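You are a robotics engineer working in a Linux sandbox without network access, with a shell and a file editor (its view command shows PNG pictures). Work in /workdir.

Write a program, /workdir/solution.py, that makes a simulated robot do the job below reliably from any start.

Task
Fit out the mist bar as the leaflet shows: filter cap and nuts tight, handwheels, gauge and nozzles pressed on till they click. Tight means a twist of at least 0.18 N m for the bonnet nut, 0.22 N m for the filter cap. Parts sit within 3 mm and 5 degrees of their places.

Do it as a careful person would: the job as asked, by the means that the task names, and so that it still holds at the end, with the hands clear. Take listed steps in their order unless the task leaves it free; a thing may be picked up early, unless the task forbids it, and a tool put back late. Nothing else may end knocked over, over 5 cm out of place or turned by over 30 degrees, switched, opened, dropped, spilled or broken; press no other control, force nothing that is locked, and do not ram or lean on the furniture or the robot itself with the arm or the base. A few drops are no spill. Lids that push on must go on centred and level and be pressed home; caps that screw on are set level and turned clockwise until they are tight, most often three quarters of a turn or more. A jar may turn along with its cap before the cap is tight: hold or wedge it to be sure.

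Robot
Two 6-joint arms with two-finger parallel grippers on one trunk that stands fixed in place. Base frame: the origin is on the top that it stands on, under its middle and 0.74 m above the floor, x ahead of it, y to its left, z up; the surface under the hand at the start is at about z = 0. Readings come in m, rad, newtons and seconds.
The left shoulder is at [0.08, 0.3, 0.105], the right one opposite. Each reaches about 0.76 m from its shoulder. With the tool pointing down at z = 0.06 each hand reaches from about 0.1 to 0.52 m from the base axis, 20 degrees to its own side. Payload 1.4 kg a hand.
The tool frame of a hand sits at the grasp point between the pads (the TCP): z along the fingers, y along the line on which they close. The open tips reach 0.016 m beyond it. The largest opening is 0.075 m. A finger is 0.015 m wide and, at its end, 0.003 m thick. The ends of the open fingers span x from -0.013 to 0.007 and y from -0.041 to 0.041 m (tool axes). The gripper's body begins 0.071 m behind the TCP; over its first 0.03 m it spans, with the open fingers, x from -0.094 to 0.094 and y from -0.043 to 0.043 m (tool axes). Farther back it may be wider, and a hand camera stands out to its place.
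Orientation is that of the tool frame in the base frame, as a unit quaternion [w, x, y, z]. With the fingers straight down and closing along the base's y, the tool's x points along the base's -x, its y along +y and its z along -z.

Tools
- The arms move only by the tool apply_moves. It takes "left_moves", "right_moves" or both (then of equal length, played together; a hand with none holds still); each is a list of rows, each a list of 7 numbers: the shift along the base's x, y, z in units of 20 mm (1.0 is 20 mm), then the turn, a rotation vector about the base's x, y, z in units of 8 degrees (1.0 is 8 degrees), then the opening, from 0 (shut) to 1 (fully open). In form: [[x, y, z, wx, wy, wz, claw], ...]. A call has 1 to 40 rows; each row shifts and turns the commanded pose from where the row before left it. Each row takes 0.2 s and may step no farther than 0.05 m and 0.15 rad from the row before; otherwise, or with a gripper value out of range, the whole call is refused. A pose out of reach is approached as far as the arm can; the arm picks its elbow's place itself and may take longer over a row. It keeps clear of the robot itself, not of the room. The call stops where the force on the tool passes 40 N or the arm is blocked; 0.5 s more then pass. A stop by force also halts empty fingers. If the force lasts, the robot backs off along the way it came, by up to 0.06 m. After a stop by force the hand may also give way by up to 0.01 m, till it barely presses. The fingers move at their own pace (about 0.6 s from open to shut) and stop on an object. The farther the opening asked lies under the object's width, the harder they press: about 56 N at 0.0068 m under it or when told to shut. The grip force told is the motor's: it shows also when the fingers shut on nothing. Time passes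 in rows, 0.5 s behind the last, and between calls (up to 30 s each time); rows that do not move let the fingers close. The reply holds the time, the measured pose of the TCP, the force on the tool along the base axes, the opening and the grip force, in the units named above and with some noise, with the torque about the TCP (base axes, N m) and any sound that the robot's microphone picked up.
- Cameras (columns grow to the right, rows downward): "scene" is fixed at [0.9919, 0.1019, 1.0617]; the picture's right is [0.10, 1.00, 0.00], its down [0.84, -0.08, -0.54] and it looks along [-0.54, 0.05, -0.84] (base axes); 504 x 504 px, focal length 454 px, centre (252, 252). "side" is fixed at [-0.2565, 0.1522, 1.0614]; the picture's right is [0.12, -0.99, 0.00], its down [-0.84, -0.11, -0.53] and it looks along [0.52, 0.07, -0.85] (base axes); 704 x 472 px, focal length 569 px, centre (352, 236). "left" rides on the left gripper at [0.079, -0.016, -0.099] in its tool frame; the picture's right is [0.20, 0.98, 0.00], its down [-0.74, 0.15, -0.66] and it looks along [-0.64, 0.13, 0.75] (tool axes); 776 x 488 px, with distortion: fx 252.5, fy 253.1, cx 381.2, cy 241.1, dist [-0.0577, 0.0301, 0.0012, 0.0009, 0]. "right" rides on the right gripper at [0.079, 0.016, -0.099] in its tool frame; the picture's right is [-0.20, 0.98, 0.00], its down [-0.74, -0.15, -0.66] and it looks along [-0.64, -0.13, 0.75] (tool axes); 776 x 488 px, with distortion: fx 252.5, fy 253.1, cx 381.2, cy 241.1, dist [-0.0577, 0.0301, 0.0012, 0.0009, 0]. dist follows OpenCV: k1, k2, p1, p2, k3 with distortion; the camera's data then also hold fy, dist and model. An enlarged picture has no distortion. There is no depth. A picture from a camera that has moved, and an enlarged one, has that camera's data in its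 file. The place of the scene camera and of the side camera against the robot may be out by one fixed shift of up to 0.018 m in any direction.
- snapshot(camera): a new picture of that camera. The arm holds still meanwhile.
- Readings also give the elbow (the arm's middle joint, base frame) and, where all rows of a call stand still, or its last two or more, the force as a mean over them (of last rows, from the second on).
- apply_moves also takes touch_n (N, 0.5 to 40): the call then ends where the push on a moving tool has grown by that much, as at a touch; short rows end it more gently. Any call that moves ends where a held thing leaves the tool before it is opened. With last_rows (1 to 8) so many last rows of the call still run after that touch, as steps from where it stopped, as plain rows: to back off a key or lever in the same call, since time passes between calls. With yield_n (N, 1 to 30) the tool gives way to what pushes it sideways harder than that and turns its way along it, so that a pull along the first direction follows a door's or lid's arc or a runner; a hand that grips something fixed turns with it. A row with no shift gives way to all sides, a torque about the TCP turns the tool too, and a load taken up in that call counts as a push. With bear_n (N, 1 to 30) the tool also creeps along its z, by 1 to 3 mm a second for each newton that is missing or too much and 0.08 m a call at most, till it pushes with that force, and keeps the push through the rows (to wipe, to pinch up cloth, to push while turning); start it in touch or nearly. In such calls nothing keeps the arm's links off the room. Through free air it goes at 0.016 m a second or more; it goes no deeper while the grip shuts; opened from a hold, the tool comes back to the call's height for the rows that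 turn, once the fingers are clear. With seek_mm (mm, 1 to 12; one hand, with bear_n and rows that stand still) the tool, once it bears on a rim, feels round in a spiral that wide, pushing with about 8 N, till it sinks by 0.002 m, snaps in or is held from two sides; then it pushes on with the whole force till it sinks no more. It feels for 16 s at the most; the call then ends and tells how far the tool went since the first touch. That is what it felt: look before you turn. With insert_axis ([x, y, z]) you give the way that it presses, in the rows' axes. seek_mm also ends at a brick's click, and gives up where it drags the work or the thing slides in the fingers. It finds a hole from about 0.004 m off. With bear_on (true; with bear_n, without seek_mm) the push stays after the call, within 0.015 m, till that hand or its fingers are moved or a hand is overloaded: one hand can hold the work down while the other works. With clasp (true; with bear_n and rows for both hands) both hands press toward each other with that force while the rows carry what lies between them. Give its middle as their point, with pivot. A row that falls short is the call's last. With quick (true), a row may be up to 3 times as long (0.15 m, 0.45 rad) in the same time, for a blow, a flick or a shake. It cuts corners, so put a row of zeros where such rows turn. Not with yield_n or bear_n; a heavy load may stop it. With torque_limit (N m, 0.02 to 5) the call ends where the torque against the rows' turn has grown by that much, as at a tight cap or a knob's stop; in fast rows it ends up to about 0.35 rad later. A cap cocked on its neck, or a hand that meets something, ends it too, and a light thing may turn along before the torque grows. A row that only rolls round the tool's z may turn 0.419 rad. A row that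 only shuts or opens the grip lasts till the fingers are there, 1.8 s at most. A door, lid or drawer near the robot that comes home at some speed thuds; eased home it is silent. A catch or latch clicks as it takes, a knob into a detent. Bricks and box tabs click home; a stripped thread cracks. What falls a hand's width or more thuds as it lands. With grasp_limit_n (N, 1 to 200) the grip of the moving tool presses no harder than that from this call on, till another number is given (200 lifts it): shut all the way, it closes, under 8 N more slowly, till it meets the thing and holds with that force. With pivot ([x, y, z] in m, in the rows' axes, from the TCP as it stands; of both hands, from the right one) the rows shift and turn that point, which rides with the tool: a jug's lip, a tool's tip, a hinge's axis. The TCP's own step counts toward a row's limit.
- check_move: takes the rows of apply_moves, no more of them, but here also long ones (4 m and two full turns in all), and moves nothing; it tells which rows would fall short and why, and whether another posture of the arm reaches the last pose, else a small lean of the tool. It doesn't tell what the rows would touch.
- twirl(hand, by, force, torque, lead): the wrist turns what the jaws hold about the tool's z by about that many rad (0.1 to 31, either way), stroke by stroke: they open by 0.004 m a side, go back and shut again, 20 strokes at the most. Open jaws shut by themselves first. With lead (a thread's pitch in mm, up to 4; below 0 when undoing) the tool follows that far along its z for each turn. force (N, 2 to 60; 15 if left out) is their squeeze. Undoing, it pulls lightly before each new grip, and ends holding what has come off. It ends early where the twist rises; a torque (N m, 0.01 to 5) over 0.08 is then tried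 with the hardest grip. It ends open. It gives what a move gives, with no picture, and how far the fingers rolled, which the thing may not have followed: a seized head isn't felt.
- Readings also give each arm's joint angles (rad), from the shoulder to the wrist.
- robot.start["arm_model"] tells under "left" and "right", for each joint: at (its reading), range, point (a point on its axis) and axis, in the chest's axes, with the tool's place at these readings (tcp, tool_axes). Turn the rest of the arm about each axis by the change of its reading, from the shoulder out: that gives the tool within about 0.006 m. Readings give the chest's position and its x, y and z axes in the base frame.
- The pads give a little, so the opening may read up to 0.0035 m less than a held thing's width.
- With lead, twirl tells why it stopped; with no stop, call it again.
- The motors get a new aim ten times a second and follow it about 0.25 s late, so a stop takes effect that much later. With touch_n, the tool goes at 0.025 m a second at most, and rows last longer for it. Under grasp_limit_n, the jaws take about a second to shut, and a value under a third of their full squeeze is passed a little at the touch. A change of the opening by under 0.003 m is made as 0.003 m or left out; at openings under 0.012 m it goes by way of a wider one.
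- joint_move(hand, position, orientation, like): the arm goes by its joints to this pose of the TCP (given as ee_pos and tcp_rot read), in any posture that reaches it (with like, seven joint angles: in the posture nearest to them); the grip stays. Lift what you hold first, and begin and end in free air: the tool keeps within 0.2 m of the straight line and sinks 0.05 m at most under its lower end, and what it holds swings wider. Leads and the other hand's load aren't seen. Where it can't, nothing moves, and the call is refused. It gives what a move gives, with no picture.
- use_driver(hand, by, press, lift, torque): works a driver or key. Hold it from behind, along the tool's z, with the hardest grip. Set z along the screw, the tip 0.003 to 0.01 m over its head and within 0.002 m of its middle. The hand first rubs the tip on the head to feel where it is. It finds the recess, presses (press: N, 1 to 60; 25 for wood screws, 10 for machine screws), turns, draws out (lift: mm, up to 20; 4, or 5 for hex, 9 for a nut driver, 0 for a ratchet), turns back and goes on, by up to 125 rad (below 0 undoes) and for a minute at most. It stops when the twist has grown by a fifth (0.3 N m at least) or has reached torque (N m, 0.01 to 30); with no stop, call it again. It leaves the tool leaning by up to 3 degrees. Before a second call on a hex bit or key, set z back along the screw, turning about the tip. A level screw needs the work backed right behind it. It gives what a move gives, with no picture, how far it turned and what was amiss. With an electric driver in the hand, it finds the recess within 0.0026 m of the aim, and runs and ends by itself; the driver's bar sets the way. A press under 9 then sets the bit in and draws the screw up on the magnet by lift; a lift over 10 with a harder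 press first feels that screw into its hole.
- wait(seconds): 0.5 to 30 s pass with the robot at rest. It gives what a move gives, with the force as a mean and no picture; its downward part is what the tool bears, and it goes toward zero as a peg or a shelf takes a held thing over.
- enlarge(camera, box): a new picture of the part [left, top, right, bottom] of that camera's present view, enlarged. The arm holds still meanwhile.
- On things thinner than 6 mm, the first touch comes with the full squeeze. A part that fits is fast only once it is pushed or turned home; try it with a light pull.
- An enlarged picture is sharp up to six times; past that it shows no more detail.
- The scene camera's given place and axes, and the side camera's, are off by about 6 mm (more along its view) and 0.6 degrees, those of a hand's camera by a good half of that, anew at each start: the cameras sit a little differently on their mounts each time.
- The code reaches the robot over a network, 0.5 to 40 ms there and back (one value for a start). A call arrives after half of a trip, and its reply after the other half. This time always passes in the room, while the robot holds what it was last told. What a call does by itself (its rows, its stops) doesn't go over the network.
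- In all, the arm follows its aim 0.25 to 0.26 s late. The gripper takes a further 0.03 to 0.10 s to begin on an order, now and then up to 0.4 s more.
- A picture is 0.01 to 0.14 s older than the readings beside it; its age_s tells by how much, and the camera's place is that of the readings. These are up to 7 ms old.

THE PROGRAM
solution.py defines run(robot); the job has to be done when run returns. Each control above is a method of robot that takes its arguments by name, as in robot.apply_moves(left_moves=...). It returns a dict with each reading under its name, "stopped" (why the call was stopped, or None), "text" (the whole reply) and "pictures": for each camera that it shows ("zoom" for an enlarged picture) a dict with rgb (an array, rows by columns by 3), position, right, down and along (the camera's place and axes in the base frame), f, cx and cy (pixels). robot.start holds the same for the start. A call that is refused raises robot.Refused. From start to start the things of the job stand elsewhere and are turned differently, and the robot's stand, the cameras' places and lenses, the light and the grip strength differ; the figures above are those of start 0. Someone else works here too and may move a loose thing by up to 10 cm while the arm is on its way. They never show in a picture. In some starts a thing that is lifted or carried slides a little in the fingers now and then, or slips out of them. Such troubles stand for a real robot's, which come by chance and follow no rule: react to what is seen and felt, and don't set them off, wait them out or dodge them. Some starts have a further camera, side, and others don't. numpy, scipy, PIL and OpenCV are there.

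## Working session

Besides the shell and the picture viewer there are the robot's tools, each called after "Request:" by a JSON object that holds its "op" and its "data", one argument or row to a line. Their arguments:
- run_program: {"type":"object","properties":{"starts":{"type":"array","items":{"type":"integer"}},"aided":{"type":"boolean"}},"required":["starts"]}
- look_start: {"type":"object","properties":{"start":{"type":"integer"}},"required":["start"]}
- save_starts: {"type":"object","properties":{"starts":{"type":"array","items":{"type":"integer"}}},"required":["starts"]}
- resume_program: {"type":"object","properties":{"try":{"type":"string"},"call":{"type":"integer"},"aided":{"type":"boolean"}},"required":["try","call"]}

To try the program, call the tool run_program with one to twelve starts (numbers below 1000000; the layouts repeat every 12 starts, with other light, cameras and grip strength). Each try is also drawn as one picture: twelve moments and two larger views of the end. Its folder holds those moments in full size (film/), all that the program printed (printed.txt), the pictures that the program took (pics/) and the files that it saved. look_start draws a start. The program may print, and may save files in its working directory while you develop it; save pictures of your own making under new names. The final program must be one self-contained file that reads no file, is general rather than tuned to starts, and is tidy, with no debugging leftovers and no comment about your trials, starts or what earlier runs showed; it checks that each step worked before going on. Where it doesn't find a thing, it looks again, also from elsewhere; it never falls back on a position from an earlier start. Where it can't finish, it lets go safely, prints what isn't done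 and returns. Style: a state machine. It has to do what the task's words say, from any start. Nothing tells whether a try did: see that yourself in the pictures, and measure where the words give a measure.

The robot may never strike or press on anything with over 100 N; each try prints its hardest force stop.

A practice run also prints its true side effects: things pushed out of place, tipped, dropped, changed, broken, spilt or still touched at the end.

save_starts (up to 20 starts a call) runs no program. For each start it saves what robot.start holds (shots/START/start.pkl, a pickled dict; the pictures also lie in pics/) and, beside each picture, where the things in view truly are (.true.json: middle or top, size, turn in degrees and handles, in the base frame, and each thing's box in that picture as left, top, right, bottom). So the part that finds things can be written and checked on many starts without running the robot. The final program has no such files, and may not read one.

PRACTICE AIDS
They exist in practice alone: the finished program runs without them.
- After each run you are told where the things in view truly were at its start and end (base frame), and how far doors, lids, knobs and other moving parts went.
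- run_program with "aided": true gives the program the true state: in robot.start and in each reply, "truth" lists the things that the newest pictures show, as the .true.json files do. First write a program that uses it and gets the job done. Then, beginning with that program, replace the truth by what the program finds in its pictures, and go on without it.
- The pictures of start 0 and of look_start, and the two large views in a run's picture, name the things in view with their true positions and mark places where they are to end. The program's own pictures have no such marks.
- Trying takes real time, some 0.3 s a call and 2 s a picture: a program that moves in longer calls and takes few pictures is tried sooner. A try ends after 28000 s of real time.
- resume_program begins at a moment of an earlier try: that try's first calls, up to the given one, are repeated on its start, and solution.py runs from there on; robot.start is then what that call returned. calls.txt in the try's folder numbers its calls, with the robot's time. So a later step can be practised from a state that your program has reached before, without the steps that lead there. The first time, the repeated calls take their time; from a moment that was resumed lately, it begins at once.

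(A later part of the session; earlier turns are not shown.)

View /workdir/v/m.png

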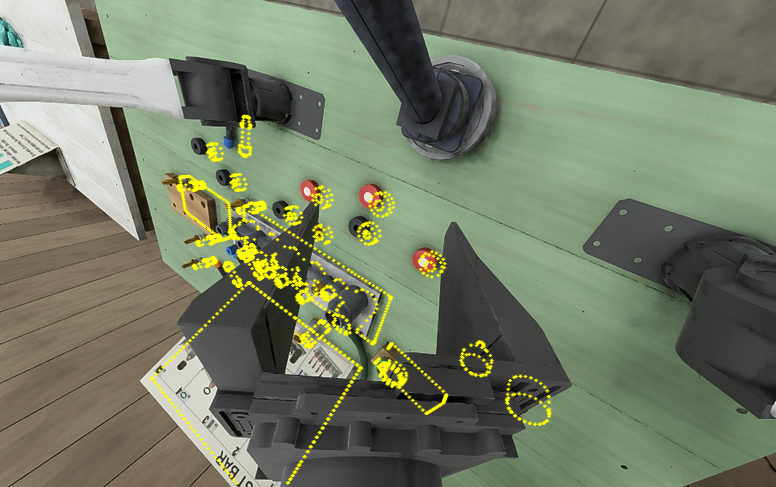

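```bash
cd /workdir; wc -l src/*.py
```

```text
    87 src/a_geom.py
   162 src/b_solids.py
   115 src/c_models.py
   260 src/d_view.py
    79 src/e_kin.py
    98 src/f_room.py
   264 src/g_arm.py
   299 src/h_find.py
    99 src/i_plan.py
   173 src/j_grasp.py
    73 src/k_survey.py
   281 src/l_job.py
  1990 total
```

```bash
cd /workdir; cat src/l_job.py
```

```text
SQUEEZE = {SCREEN: 25, RING: 200}
RING_GRIP = 0.051
FIRMEST = {"lay": 12, "screw": 4, "press": 32}


class Job:
    """The state machine. Each state does one thing, checks it, and returns the state to go on with."""

    def __init__(self, robot):
        self.scene = Scene(robot)
        self.survey, self.chance = Survey(self.scene), np.random.default_rng(2)
        self.todo = [list(step) for step in STEPS]
        self.move = self.seat = self.tool = None
        self.slip, self.misses, self.turned = np.eye(4), 0, 0.0

    def look_round(self):
        scene = self.scene
        if not (self.survey.find_bar() and self.survey.calibrate()):
            return None
        for _ in range(9):
            self.survey.look_further()
        scene.floor = 0
        return self.choose

    def choose(self):
        scene = self.scene
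        self.todo = [step for step in self.todo if step]
        if not self.todo:
            return None
        self.seat = max(self.todo[0], key=lambda seat: min(norm((scene.bar @ seat.pose)[:3, 3] - shoulder(side)) for side in SIDES))
        self.move = plan_move(scene, self.seat, self.chance)
        if self.move is None:
            note('no move for', self.seat.kind.name)  #D
            self.todo[0].remove(self.seat)
            return self.choose
        m = self.move  #D
        note('MOVE', m.thing.kind.name, m.thing.middle * 1e3, m.arm.side, 'tilt', m.pick.grasps.tilt[m.grasp] / DEG, 'h', m.pick.grasps.height[m.grasp] * 1e3, 'skew', m.pick.skew / DEG, 'cost', m.cost, 'seat' if m.seat else 'table', (m.seat or m.put).pose[:3, 3] * 1e3)  #D
        return self.approach

    def park(self, arm):
        return np.abs(arm.joints - PARKED).max() < 0.15 or Room(self.scene, arm).travel(PARKED)

    def hover(self, arm, tool, **options):
        """Takes the tool to a pose by a free way."""
        joints, inside = solve_joints(arm.side, tool)
        return inside > 0 and Room(self.scene, arm).travel(joints, rest=3, **options)

    def approach(self):
        scene, move = self.scene, self.move
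        arm, thing, tool = move.arm, move.thing, move.pick.tool(move.grasp)
        self.park(scene.other(arm))
        arm.opening = move.pick.opening
        if not self.hover(arm, shifted(tool, RISE * UP)):
            thing.failures.append((arm, tool))
            return self.choose
        before = thing.middle
        for _ in range(3):
            view = scene.look(arm, thing.middle, 0.075)
            thing.blur = max(thing.blur, 3 * MM)
            scene.notice(view)
            shot(view, 'pick', [thing])  #D
            note('seen', thing in scene.loose, (thing.middle - before) * 1e3, 'blur', thing.blur * 1e3, 'arm off', step_between(shifted(tool, RISE * UP), arm.pose) * 1e3)  #D
            if thing not in scene.loose or norm(thing.middle - before) > 0.012:
                return self.choose
            wanted = levelled(thing.pose) @ inverse(move.pick.pose) @ tool
            self.tool = arm.unswung(wanted, (0, 0, 0.009))
            if self.tool is not wanted:
                break
            arm.go(shifted(wanted, RISE * UP), rest=3)
        return self.grasp

    def grasp(self):
        scene, move = self.scene, self.move
        arm, thing, grasps = move.arm, move.thing, move.pick.grasps
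        above = shifted(self.tool, 0.8 * RISE * UP)
        arm.follow((arm.line_to(above), 0.012), (arm.line_to(self.tool, above), 0.008))
        note('down', step_between(self.tool, arm.pose) * 1e3)  #D
        if arm.pose[2, 3] - self.tool[2, 3] > 1.5 * MM:
            arm.dip(np.zeros(3), arm.pose[2, 3] - self.tool[2, 3])
            note('down', step_between(self.tool, arm.pose) * 1e3)  #D
        tool = arm.pose
        if tool[2, 3] - self.tool[2, 3] > 3.5 * MM:
            return self.missed
        arm.grip(RING_GRIP * (thing.kind is RING), grasp_limit_n=SQUEEZE.get(thing.kind, 40))
        note('gap', arm.gap * 1e3, 'width', grasps.width[move.grasp] * 1e3, 'force', arm.reply[arm.side + '_grasp_force'], step_between(tool, arm.pose) * 1e3)  #D
        if abs(arm.gap + MM - grasps.width[move.grasp]) > 4 * MM + 0.008 * (thing.kind is RING):
            return self.missed
        seen = inverse(tool) @ levelled(thing.pose)
        planned = grasps.in_tool[move.grasp]
        pinch = grasps.height[move.grasp] * UP
        axis = planned[:3, 2] if move.pick.skew else unit(seen[:3, 2] * [1, 0, 1])
        thing.in_tool = frame(turn_onto(planned[:3, 2], axis) @ planned[:3, :3], carry(seen, pinch) * [1, 0, 1]) @ frame(None, -pinch)
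        thing.width = arm.gap
        scene.loose.remove(thing)
        arm.held = thing
        arm.go(shifted(arm.pose, RISE * UP), 0.012, rest=0, free=False)
        self.misses, self.turned = 0, 0.0
        return self.bring if self.holds() else self.lost

    def holds(self):
        arm = self.move.arm
        return arm.gap > 0.6 * arm.held.width

    def missed(self):
        move = self.move
        note('MISSED')  #D
        move.thing.failures.append((move.arm, self.tool))
        move.arm.grip(move.pick.opening)
        move.arm.go(shifted(move.arm.pose, RISE * UP), 0.012, free=False)
        move.thing.blur = 0.01
        self.scene.notice(self.scene.look(move.arm, move.thing.middle, 0.1))
        return self.choose

    def lost(self):
        arm = self.move.arm
        note('LOST', arm.gap * 1e3)  #D
        arm.held = None
        arm.grip(0.04)
        self.park(arm)
        self.survey.look_further()
        return self.choose

    def goal(self):
        """The pose in which the held part is to end, as the arm's own readings have it."""
        move = self.move
        return self.slip @ self.scene.bar @ move.seat.pose if move.seat else move.put.pose

    def foot(self):
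        """Where the held part's foot is against its goal, and how its axis leans."""
        part = inverse(self.goal()) @ self.move.arm.pose @ self.move.thing.in_tool
        return np.r_[part[:3, 3], part[:2, 2]]

    def tool_for(self, height, like=None):
        """The pose of the tool, near another, that holds the part in line over its goal with its foot so much higher."""
        goal, in_tool = shifted(self.goal(), height * UP), self.move.thing.in_tool
        part = (self.move.arm.pose if like is None else like) @ in_tool
        return frame(turn_onto(part[:3, 2], goal[:3, 2]) @ part[:3, :3], goal[:3, 3]) @ inverse(in_tool)

    def bring(self):
        scene, move = self.scene, self.move
        arm, seat = move.arm, move.seat
        self.slip = np.eye(4)
        if not self.hover(arm, self.tool_for(move.put.rise - 3 * MM, move.put.tool(move.grasp))) or not self.holds():
            return self.lost
        if not seat:
            return self.put_down
        view = scene.look(arm)
        fit = scene.see_bar(view)
        self.slip = view.slip
        note('bar', fit and round(fit.match, 2), fit and round(fit.points), 'slip', (self.goal() - scene.bar @ seat.pose)[:3, 3] * 1e3)  #D
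        return self.align

    def sight(self):
        """Measures the held part, and the post that it is to go on, in one picture."""
        scene, move = self.scene, self.move
        points = carry(move.arm.pose @ move.thing.in_tool, move.thing.kind.skin.points)
        if move.seat:
            points = np.r_[points, [carry(self.goal(), (min(move.seat.entry - 0.035, 0.03) - move.seat.home) * UP)]]
        view = scene.look(move.arm, points, 0.014)
        view.pose = inverse(self.slip) @ view.pose
        seen = scene.see_held(view)
        if move.seat and scene.see_seat(view, move.seat):
            self.slip = view.slip
        note('sight', self.foot() * 1e3, truth_of(self))  #D
        return seen

    def put_down(self):
        move = self.move
        self.sight()
        move.arm.go(self.tool_for(0), 0.008, free=False)
        move.thing.pose = levelled(move.put.pose)
        self.scene.loose.append(move.thing)
        self.let_go()
        return self.choose

    def align(self):
        """Brings the part's foot over the mouth of its seat."""
        move = self.move
        arm, seat, mouth = move.arm, move.seat, move.seat.entry - move.seat.home
        for _ in range(6):
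            self.sight()
            if not self.holds():
                return self.lost
            foot = self.foot()
            off, lean, height = norm(foot[:2]), norm(foot[3:]), foot[2] - mouth
            if off < 3.5 * MM and lean < 2 * DEG and 2.5 * MM < height < 0.012:
                return self.enter
            level = mouth + 7 * MM if off < 3.5 * MM or seat.over == seat.entry else max(foot[2], mouth + 7 * MM)
            arm.go(arm.unswung(self.tool_for(level), move.thing.in_tool[:3, 3]), 0.008, rest=3)
        return self.enter

    def enter(self):
        """Aims the foot finely and lowers it into the mouth."""
        move = self.move
        arm, seat, foot = move.arm, move.seat, move.thing.in_tool[:3, 3]
        mouth = seat.entry - seat.home
        aside = 1.5 * MM * (self.misses > 1) * rot_z(2.4 * self.misses)[0]
        arm.nudge(foot, carry(self.goal(), (mouth - MM) * UP + aside), 0.5 * MM)
        note('nudged', self.foot() * 1e3)  #D
        for _ in range(2):
            arm.dip(foot, self.foot()[2] - mouth + 7 * MM)
            note('dipped', self.foot() * 1e3, 'depth', (mouth - self.foot()[2]) * 1e3)  #D
            if self.foot()[2] < mouth - 3.5 * MM:
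                return self.push_home
        self.sight()  #D
        self.misses += 1
        arm.dip(foot, self.foot()[2] - mouth - 7 * MM)
        return self.align if self.misses < 5 else None

    def push_home(self):
        """Takes the part down its seat, and pushes harder while it sticks."""
        arm, seat, force = self.move.arm, self.move.seat, 0
        self.slip = shifted(self.slip, self.goal()[:3, :2] @ self.foot()[:2])
        arm.heard = ""
        while force <= FIRMEST[seat.fixing]:
            height = self.foot()[2]
            step = 3 * MM if force else np.clip(height - 2 * MM, 4 * MM, 0.012)
            arm.go(self.tool_for(height - step), 0.005, free=False, push=pushing(self.goal()[:3, 3], force))
            note('F', force, self.foot() * 1e3, arm.exerted()[:3], arm.heard)  #D
            if "click" in arm.heard or self.foot()[2] < -0.012:
                break
            force += 4 * (height - self.foot()[2] < 0.4 * step)
        if seat.fixing == "screw":
            return self.screw
        self.let_go()
        return self.inspect

    def turning(self, angle):
        """The joint angles that turn the tool clockwise about the seat's axis."""
        arm, axis = self.move.arm, frame(None, self.goal()[:3, 3])
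        angles = np.linspace(0, -angle, 2 + int(abs(angle) / (2 * DEG)))[1:]
        return solve_joints(arm.side, axis @ frames(turns(2, angles), np.zeros(3)) @ inverse(axis) @ arm.pose)[0]

    def room_to_turn(self, sign):
        arm, axis = self.move.arm, frame(None, self.goal()[:3, 3])
        tools = axis @ frames(turns(2, -sign * SPINS[1:19]), np.zeros(3)) @ inverse(axis) @ arm.pose
        return SPINS[np.cumprod(tool_costs(Room(self.scene, arm), tools, self.move.put.opening, 0) < 9).sum()]

    def screw(self):
        """One stroke: turns the part clockwise and, unless it is tight, takes a new grip further back."""
        move = self.move
        arm, angle = move.arm, self.room_to_turn(1)
        for _ in range(int(angle / (30 * DEG))):  #D
            arm.follow((self.turning(30 * DEG), 0.03), free=False, push=pushing(self.goal()[:3, 3], 4))  #D
            self.turned += 30 * DEG  #D
            note('turn', self.turned / DEG, self.foot() * 1e3, 'exerted', arm.exerted()[:3], round(arm.exerted()[5], 2), 'read', round(arm.wrench[5], 2), arm.heard, truth_of(self))  #D
            if arm.exerted()[5] < -0.45:  #D
                self.turned = 99  #D
                break  #D
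        if self.turned > 4 * math.pi or angle < 30 * DEG and self.room_to_turn(-1) < 30 * DEG:
            self.let_go()
            return self.inspect
        arm.follow(free=False)
        arm.grip(move.put.opening)
        arm.follow((self.turning(-self.room_to_turn(-1)), FAST))
        note('back', self.foot() * 1e3)  #D
        arm.grip(0, grasp_limit_n=15)
        note('regrip', arm.gap * 1e3, arm.reply[arm.side + '_grasp_force'], self.foot() * 1e3)  #D
        return self.screw

    def let_go(self):
        arm = self.move.arm
        arm.follow(free=False, rest=0)
        arm.grip(self.move.put.opening)
        arm.held = None
        arm.go(shifted(arm.pose, self.move.put.rise * UP), 0.012, free=False)

    def inspect(self):
        """Looks whether the part sits at its home."""
        scene, move = self.scene, self.move
        seat, thing = move.seat, move.thing
        view = scene.look(move.arm, carry(self.goal(), [(0, 0, thing.kind.height), (0, 0, 0.02 - seat.home)]), 0.03)
        view.pose = inverse(self.slip) @ view.pose
        thing.pose = seat.pose
        scene.fitted.append(thing)
        scene.see_seat(view, seat)
        note('FITTED', thing.kind.name, truth_of(self))  #D
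        self.todo[0].remove(seat)
        return self.choose
```

```bash
cd /workdir; cat src/j_grasp.py; cat src/k_survey.py
```

```text
# ---------------------------------------------------------------- grasps

PAD = np.array([(6.5, 15.5), (-6.5, 15.5), (-29.6, -12.6), (6.5, -12.6)]) * MM
SPINS = np.arange(36) * 10 * DEG
RISE = 0.035


class Grasps:
    """The ways to hold a kind by its round side: its pose in the tool, the width and height at which it
    is pinched, the tool's tilt against its axis, and a cost that grows as the touch gets shorter."""

    def __init__(self, kind):
        found, own = [], obstacles_of(Body(kind.solids, np.eye(4)))
        edges = np.roll(PAD, -1, 0) - PAD
        for radius, low, high in kind.holds:
            wider = [drum for drum in own if drum.half[0] > radius + 1.5 * MM]
            heights = np.linspace(low + 2 * MM, high, 3 + int((high - low) / 0.012))
            for tilt, height, depth in itertools.product(np.arange(-180, 180, 7.5) * DEG, heights, (0.008, 0.011)):
                in_tool = frame(rot_y(math.pi + tilt), (0, 0, depth)) @ frame(None, (0, 0, -height))
                lines = carry(in_tool, [[(x, 0, z) for z in np.arange(low + 0.25 * MM, high, 0.5 * MM)] for x in (-2 * MM, 0, 2 * MM)])
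                inward = (lines[..., None, 2] - PAD[:, 1]) * edges[:, 0] - (lines[..., None, 0] - PAD[:, 0]) * edges[:, 1]
                touch = (inward > 0).all(-1).sum(1).min() * 0.5 * MM
                hand = placed(inverse(in_tool), hand_balls("left", 2 * radius))
                if touch >= min(7 * MM, 0.7 * (high - low)) and clearance(hand, wider) > 2 * MM < clearance(hand[2 * len(FINGER_BALLS):], own):
                    found.append((in_tool, 2 * radius, height, tilt, 3 * (1 - min(touch / min(0.018, high - low), 1)) + 0.4 * (depth > 0.01)))
        self.in_tool, self.width, self.height, self.tilt, self.cost = map(np.array, zip(*found))

    def only(self, in_tool):
        """The one grasp that the hand has on a part."""
        twin = copy.copy(self)
        twin.in_tool, twin.height, twin.tilt = in_tool[None], np.zeros(1), np.zeros(1)
        return twin

    def tools(self, skew):
        """The tool's pose against the part for each grasp and spin. With a skew the fingers come at a slant, and
        turn the part into line as they close."""
        pinch = frames(np.eye(3), self.height[:, None] * UP)
        slanted = pinch @ frame(rot_x(skew)) @ np.linalg.inv(self.in_tool @ pinch)
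        return frames(turns(2, SPINS), np.zeros(3)) @ slanted[:, None]


grasps_of = functools.cache(Grasps)


def shortfall(value, least, enough):
    """A cost of 0 for a value that is enough, rising to 1 at the least, and endless below that."""
    return np.where(value < least, np.inf, (np.maximum(enough - value, 0) / (enough - least)) ** 2)


def levelled(pose):
    """The same pose of a turned part, spun so that its y is level."""
    across = np.cross(UP, pose[:3, 2]) if abs(pose[2, 2]) < 0.95 else np.cross(pose[:3, 2], [1, 0, 0])
    return frame(np.c_[np.cross(unit(across), pose[:3, 2]), unit(across), pose[:3, 2]], pose[:3, 3])


def tool_costs(room, tools, opening, rise, wanted=True):
    """What it costs to bring the hand straight down to each of some poses: endless where it can't be done."""
    costs, hand = np.full(tools.shape[:-2], np.inf), hand_balls(room.side, opening)
    index = np.nonzero((tools[..., 2, 2] < -0.1) & wanted)
    (low, inside), (high, above) = (solve_joints(room.side, frame(None, UP * by) @ tools[index]) for by in (0, rise))
    cost = 3 * shortfall(np.minimum(inside, above + 0.01), 0.03, 0.15)
    live = np.flatnonzero(np.isfinite(cost))
    tips = hand[:, 2] > -0.008
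    heights = tools[index][live, 2, :3] @ hand[:, :3].T + tools[index][live, 2, 3:] - hand[:, 3]
    cost[live] += 1.5 * shortfall(heights[:, tips].min(1), 0, 3 * MM) + 2 * shortfall(heights[:, ~tips].min(1), 2.5 * MM, 8 * MM)
    for joints in (low, high):
        live = np.flatnonzero(np.isfinite(cost))
        if len(live):
            cost[live] += 4 * shortfall(clearance(placed(tool_pose(room.side, joints[live]), hand[tips]), room.things, 6 * MM), 0.5 * MM, 6 * MM)
        live = np.flatnonzero(np.isfinite(cost))
        if len(live):
            cost[live] += 4 * shortfall(clearance(arm_balls(room.side, joints[live], hand[~tips]), room.things, 0.012), 2.5 * MM, 0.012)
    live = np.flatnonzero(np.isfinite(cost))
    if len(live):
        cost[live] += 4 * shortfall(room.from_robot(low[live], hand[::3]), 0, 0.03)
    costs[index] = cost
    return costs


class Station:
    """A pose of a part at which an arm takes it or lets it go, and the cost of each grasp and spin there."""

    def __init__(self, room, kind, pose, spare, rise=RISE, wanted=None, skew=0.0):
        self.arm, self.grasps, self.pose, self.skew = room.arm, grasps_of(kind), levelled(pose), skew
        if room.arm.held:
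            self.grasps = self.grasps.only(room.arm.held.in_tool)
        self.opening, self.rise = min(2 * kind.radius + spare, OPEN), rise
        self.tools = self.pose @ self.grasps.tools(skew)
        self.costs = tool_costs(room, self.tools, self.opening, rise, True if wanted is None else wanted[:, None])
        self.costs += 6 * self.tools[..., 2, 1] ** 2

    @property
    def best(self):
        return self.costs.min(1)

    def tool(self, grasp):
        return self.tools[grasp, np.argmin(self.costs[grasp])]


def seat_station(room, seat, wanted=None):
    """The station at a seat. There the tool should stand steeply, and for a thread have room to turn clockwise."""
    home = room.scene.bar @ seat.pose
    station = Station(room, seat.kind, home, 0.012 if seat.fixing == "screw" else 0.008, seat.over - seat.home + 0.012, wanted)
    station.costs += 2.5 * station.grasps.tilt[:, None] ** 2
    if seat.fixing == "screw":
        ahead = np.cumprod([np.roll(station.costs < 9, step, 1) for step in range(13)], 0)
        station.stroke = (ahead.sum(0) - 1) * SPINS[1]
        station.costs = station.costs + 5 * shortfall(station.stroke, 25 * DEG, 120 * DEG)
    return station


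class Move:
    """A part, and the grasp with which one arm takes it from one station to another (a seat, or a place on the table)."""

    def __init__(self, thing, pick, put, seat=None):
        self.thing, self.arm, self.pick, self.put, self.seat = thing, pick.arm, pick, put, seat
        costs = pick.best + put.best + pick.grasps.cost
        for arm, tool in thing.failures:
            costs += 3 * (arm is self.arm) * np.exp(-np.linalg.norm(pick.tools[np.arange(len(costs)), pick.costs.argmin(1), :3, :3] - tool[:3, :3], axis=(1, 2)) ** 2 / 0.3)
        self.grasp = np.argmin(costs)
        self.cost = costs[self.grasp]


def pick_station(scene, arm, thing):
    """The station at which a part lies. The fingers open less widely where they are short of room, and come at a
    slant where the arm can't reach otherwise."""
    room, kind = Room(scene, arm, [thing]), thing.kind
    options = [Station(room, kind, thing.pose, 0.013)]
    if (options[0].best < 1).mean() < 0.2:
        options.append(Station(room, kind, thing.pose, 0.006))
        options[-1].costs += 2
    if min(option.best.min() for option in options) > 7 and kind is not RING and 0.45 < norm(thing.middle - shoulder(arm.side)) < 0.82:
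        for skew, sign in itertools.product((12, 24, 36, 48, 60) if kind.height > 3 * kind.radius else (12,), (DEG, -DEG)):
            options.append(Station(Room(scene, arm), kind, thing.pose, 0.016 + skew * 0.7 * MM, skew=skew * sign))
            options[-1].costs += 3 + skew / 12
    return min(options, key=lambda station: -np.exp(-station.best / 2).sum())


def free_places(scene, thing, chance, count):
    """Poses in which a part could be laid on a clear, well seen bit of the table, the handiest first."""
    cells = carry(scene.bar, CELLS[scene.unseen < 0.3]) * [1, 1, 0]
    room = Room(scene, scene.arms[0], [thing])
    space = clearance(np.c_[cells + [0, 0, 0.015], np.zeros(len(cells))][:, None], room.things + room.robot + room.foot, 0.1) - thing.kind.reach
    out = np.array([np.linalg.norm(cells[:, :2] - shoulder(side)[:2], axis=1) for side in SIDES])
    handy = (space > 0.02) & (np.abs(out - 0.39).min(0) < 0.13) & (out.min(0) > 0.2) & (cells[:, 0] > 0.12)
    costs = 3 * shortfall(space, 0, 0.06) + 3 * np.linalg.norm(cells - thing.middle, axis=1) + chance.uniform(0, 1.5, len(cells))
    for index in itertools.islice(itertools.cycle(np.flatnonzero(handy)[np.argsort(costs[handy])][:count]), count):
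        rest = thing.kind.rests[-chance.integers(2)]
        yield frame(rot_z(chance.uniform(-math.pi, math.pi)), cells[index]) @ frame(None, -carry(rest, thing.kind.middle) * [1, 1, 0]) @ rest, costs[index] / 2


def plan_move(scene, seat, chance):
    """The best move that brings a part to a seat, or to a place from which that can be done."""
    puts = [seat_station(Room(scene, arm), seat) for arm in scene.arms]
    puts = [put for put in puts if np.isfinite(put.best).any()]
    picks = [(thing, pick_station(scene, arm, thing)) for thing in scene.all_of(seat.kind) for arm in scene.arms]
    picks = sorted(((thing, pick) for thing, pick in picks if np.isfinite(pick.best).any()), key=lambda pair: pair[1].best.min())
    moves = [Move(thing, pick, put, seat) for thing, pick in picks for put in puts if put.arm is pick.arm and not pick.skew]
    for thing, pick in picks[:2]:
        for pose, cost in free_places(scene, thing, chance, 40):
            if min((move.cost for move in moves), default=np.inf) < 11:
                break
            move = Move(thing, pick, Station(Room(scene, pick.arm, [thing]), thing.kind, pose, 0.01, wanted=np.isfinite(pick.best)))
            if np.isfinite(move.cost):
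                onward = [Move(Thing(thing.kind, pose), Station(Room(scene, put.arm, [thing]), thing.kind, pose, 0.013, wanted=np.isfinite(put.best)), put)
                          for put in puts]
                righting = thing.pose[2, 2] < -0.5 < pose[2, 2]
                move.cost += cost + 3 + min([later.cost for later in onward] + [30 if righting else np.inf])
                moves.append(move)
    best = min(moves, key=lambda move: move.cost, default=None)
    return best if best and np.isfinite(best.cost) else None


# ---------------------------------------------------------------- the job

class Survey:
    """Looks round: finds the bar, calibrates the arms on it and finds the loose things."""

    def __init__(self, scene):
        self.scene, self.chance, self.views = scene, np.random.default_rng(1), []

    def find_bar(self):
        scene = self.scene
        for arm in scene.arms:
            arm.follow((PARKED, FAST), rest=3)
        for swing in (0, 0.5, -0.5, 1.0, -1.0):
            for arm in scene.arms:
                if swing:
                    arm.follow((PARKED + [swing, 0, 0, 0, 0, 0], FAST), rest=3)
                self.views.append(scene.look(arm))
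            if scene.spot_bar(self.views[-2:]):
                return True
        return False

    def bar_outlooks(self, room, count):
        """Postures that show the bar from near and differ from one another as much as can be."""
        marks = carry(self.scene.bar, np.array([(x, y, 40) for x, y in VALVES_AT + [FILTER_AT, GAUGE_AT] + [at for at, _ in NOZZLES_AT]]) * MM)
        joints = room.outlooks(self.chance, 1500)
        worth = np.array([sight_of(room.camera_view(q), marks).sum() for q in joints])
        joints = joints[np.argsort(-worth)[:max(count, min(8 * count, (worth > 0.55 * worth.max()).sum()))]]
        chosen = [joints[0]]
        while len(chosen) < min(count, len(joints)):
            apart = np.linalg.norm((joints[:, None] - chosen) * [1, 1, 1, 1.5, 1.5, 0.5], axis=-1).min(1)
            chosen.append(joints[np.argmax(apart)])
        return chosen[:1] + sorted(chosen[1:], key=lambda q: q[5])

    def calibrate(self):
        """Learns each arm's errors from its fingers and from views of the bar."""
        scene, finger_views, bar_views = self.scene, [], []
        arms = sorted(scene.arms, key=lambda arm: norm(shoulder(arm.side) - scene.bar[:3, 3]))
        for arm, count in zip(arms, (7, 3)):
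            for joints in self.bar_outlooks(Room(scene, arm), count):
                if Room(scene, arm).travel(joints, rest=4):
                    bar_views.append(scene.look(arm))
                    if sum(view.arm is arm for view in finger_views) < 3:
                        finger_views.append(scene.look(arm, carry(arm.pose, [(0, -0.04, 0.01), (0, 0.04, 0.01), (0, 0, -0.04)])))
                        scene.see_fingers(finger_views[-1])
                    scene.see_bar(bar_views[-1])
            Room(scene, arm).travel(PARKED)
        scene.calibration.loosen()
        for view in finger_views:
            scene.see_fingers(view)
        sound = sum(scene.see_bar(view) is not None for view in bar_views)
        for groups in ((FIXTURES,), (FIXTURES, PARTS)):
            for view in bar_views:
                scene.see_bar(view)
                scene.notice(view, groups)
        return sound >= 4

    def look_further(self):
        """Takes the picture that shows the most of what hasn't been seen well. Tells whether there was one to take."""
        scene = self.scene
        cells, options = carry(scene.bar, CELLS), []
        for arm in scene.arms:
            room = Room(scene, arm)
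            for joints in room.outlooks(self.chance) if not arm.held else ():
                options.append((sight_of(room.camera_view(joints), cells) @ scene.unseen / (4 + np.abs(joints - arm.joints).max()), arm, joints))
        for _, arm, joints in sorted(options, key=lambda option: -option[0])[:12]:
            if Room(scene, arm).travel(joints, rest=3):
                view = scene.look(arm)
                scene.see_bar(view)
                scene.notice(view)
                return True
        return False
```

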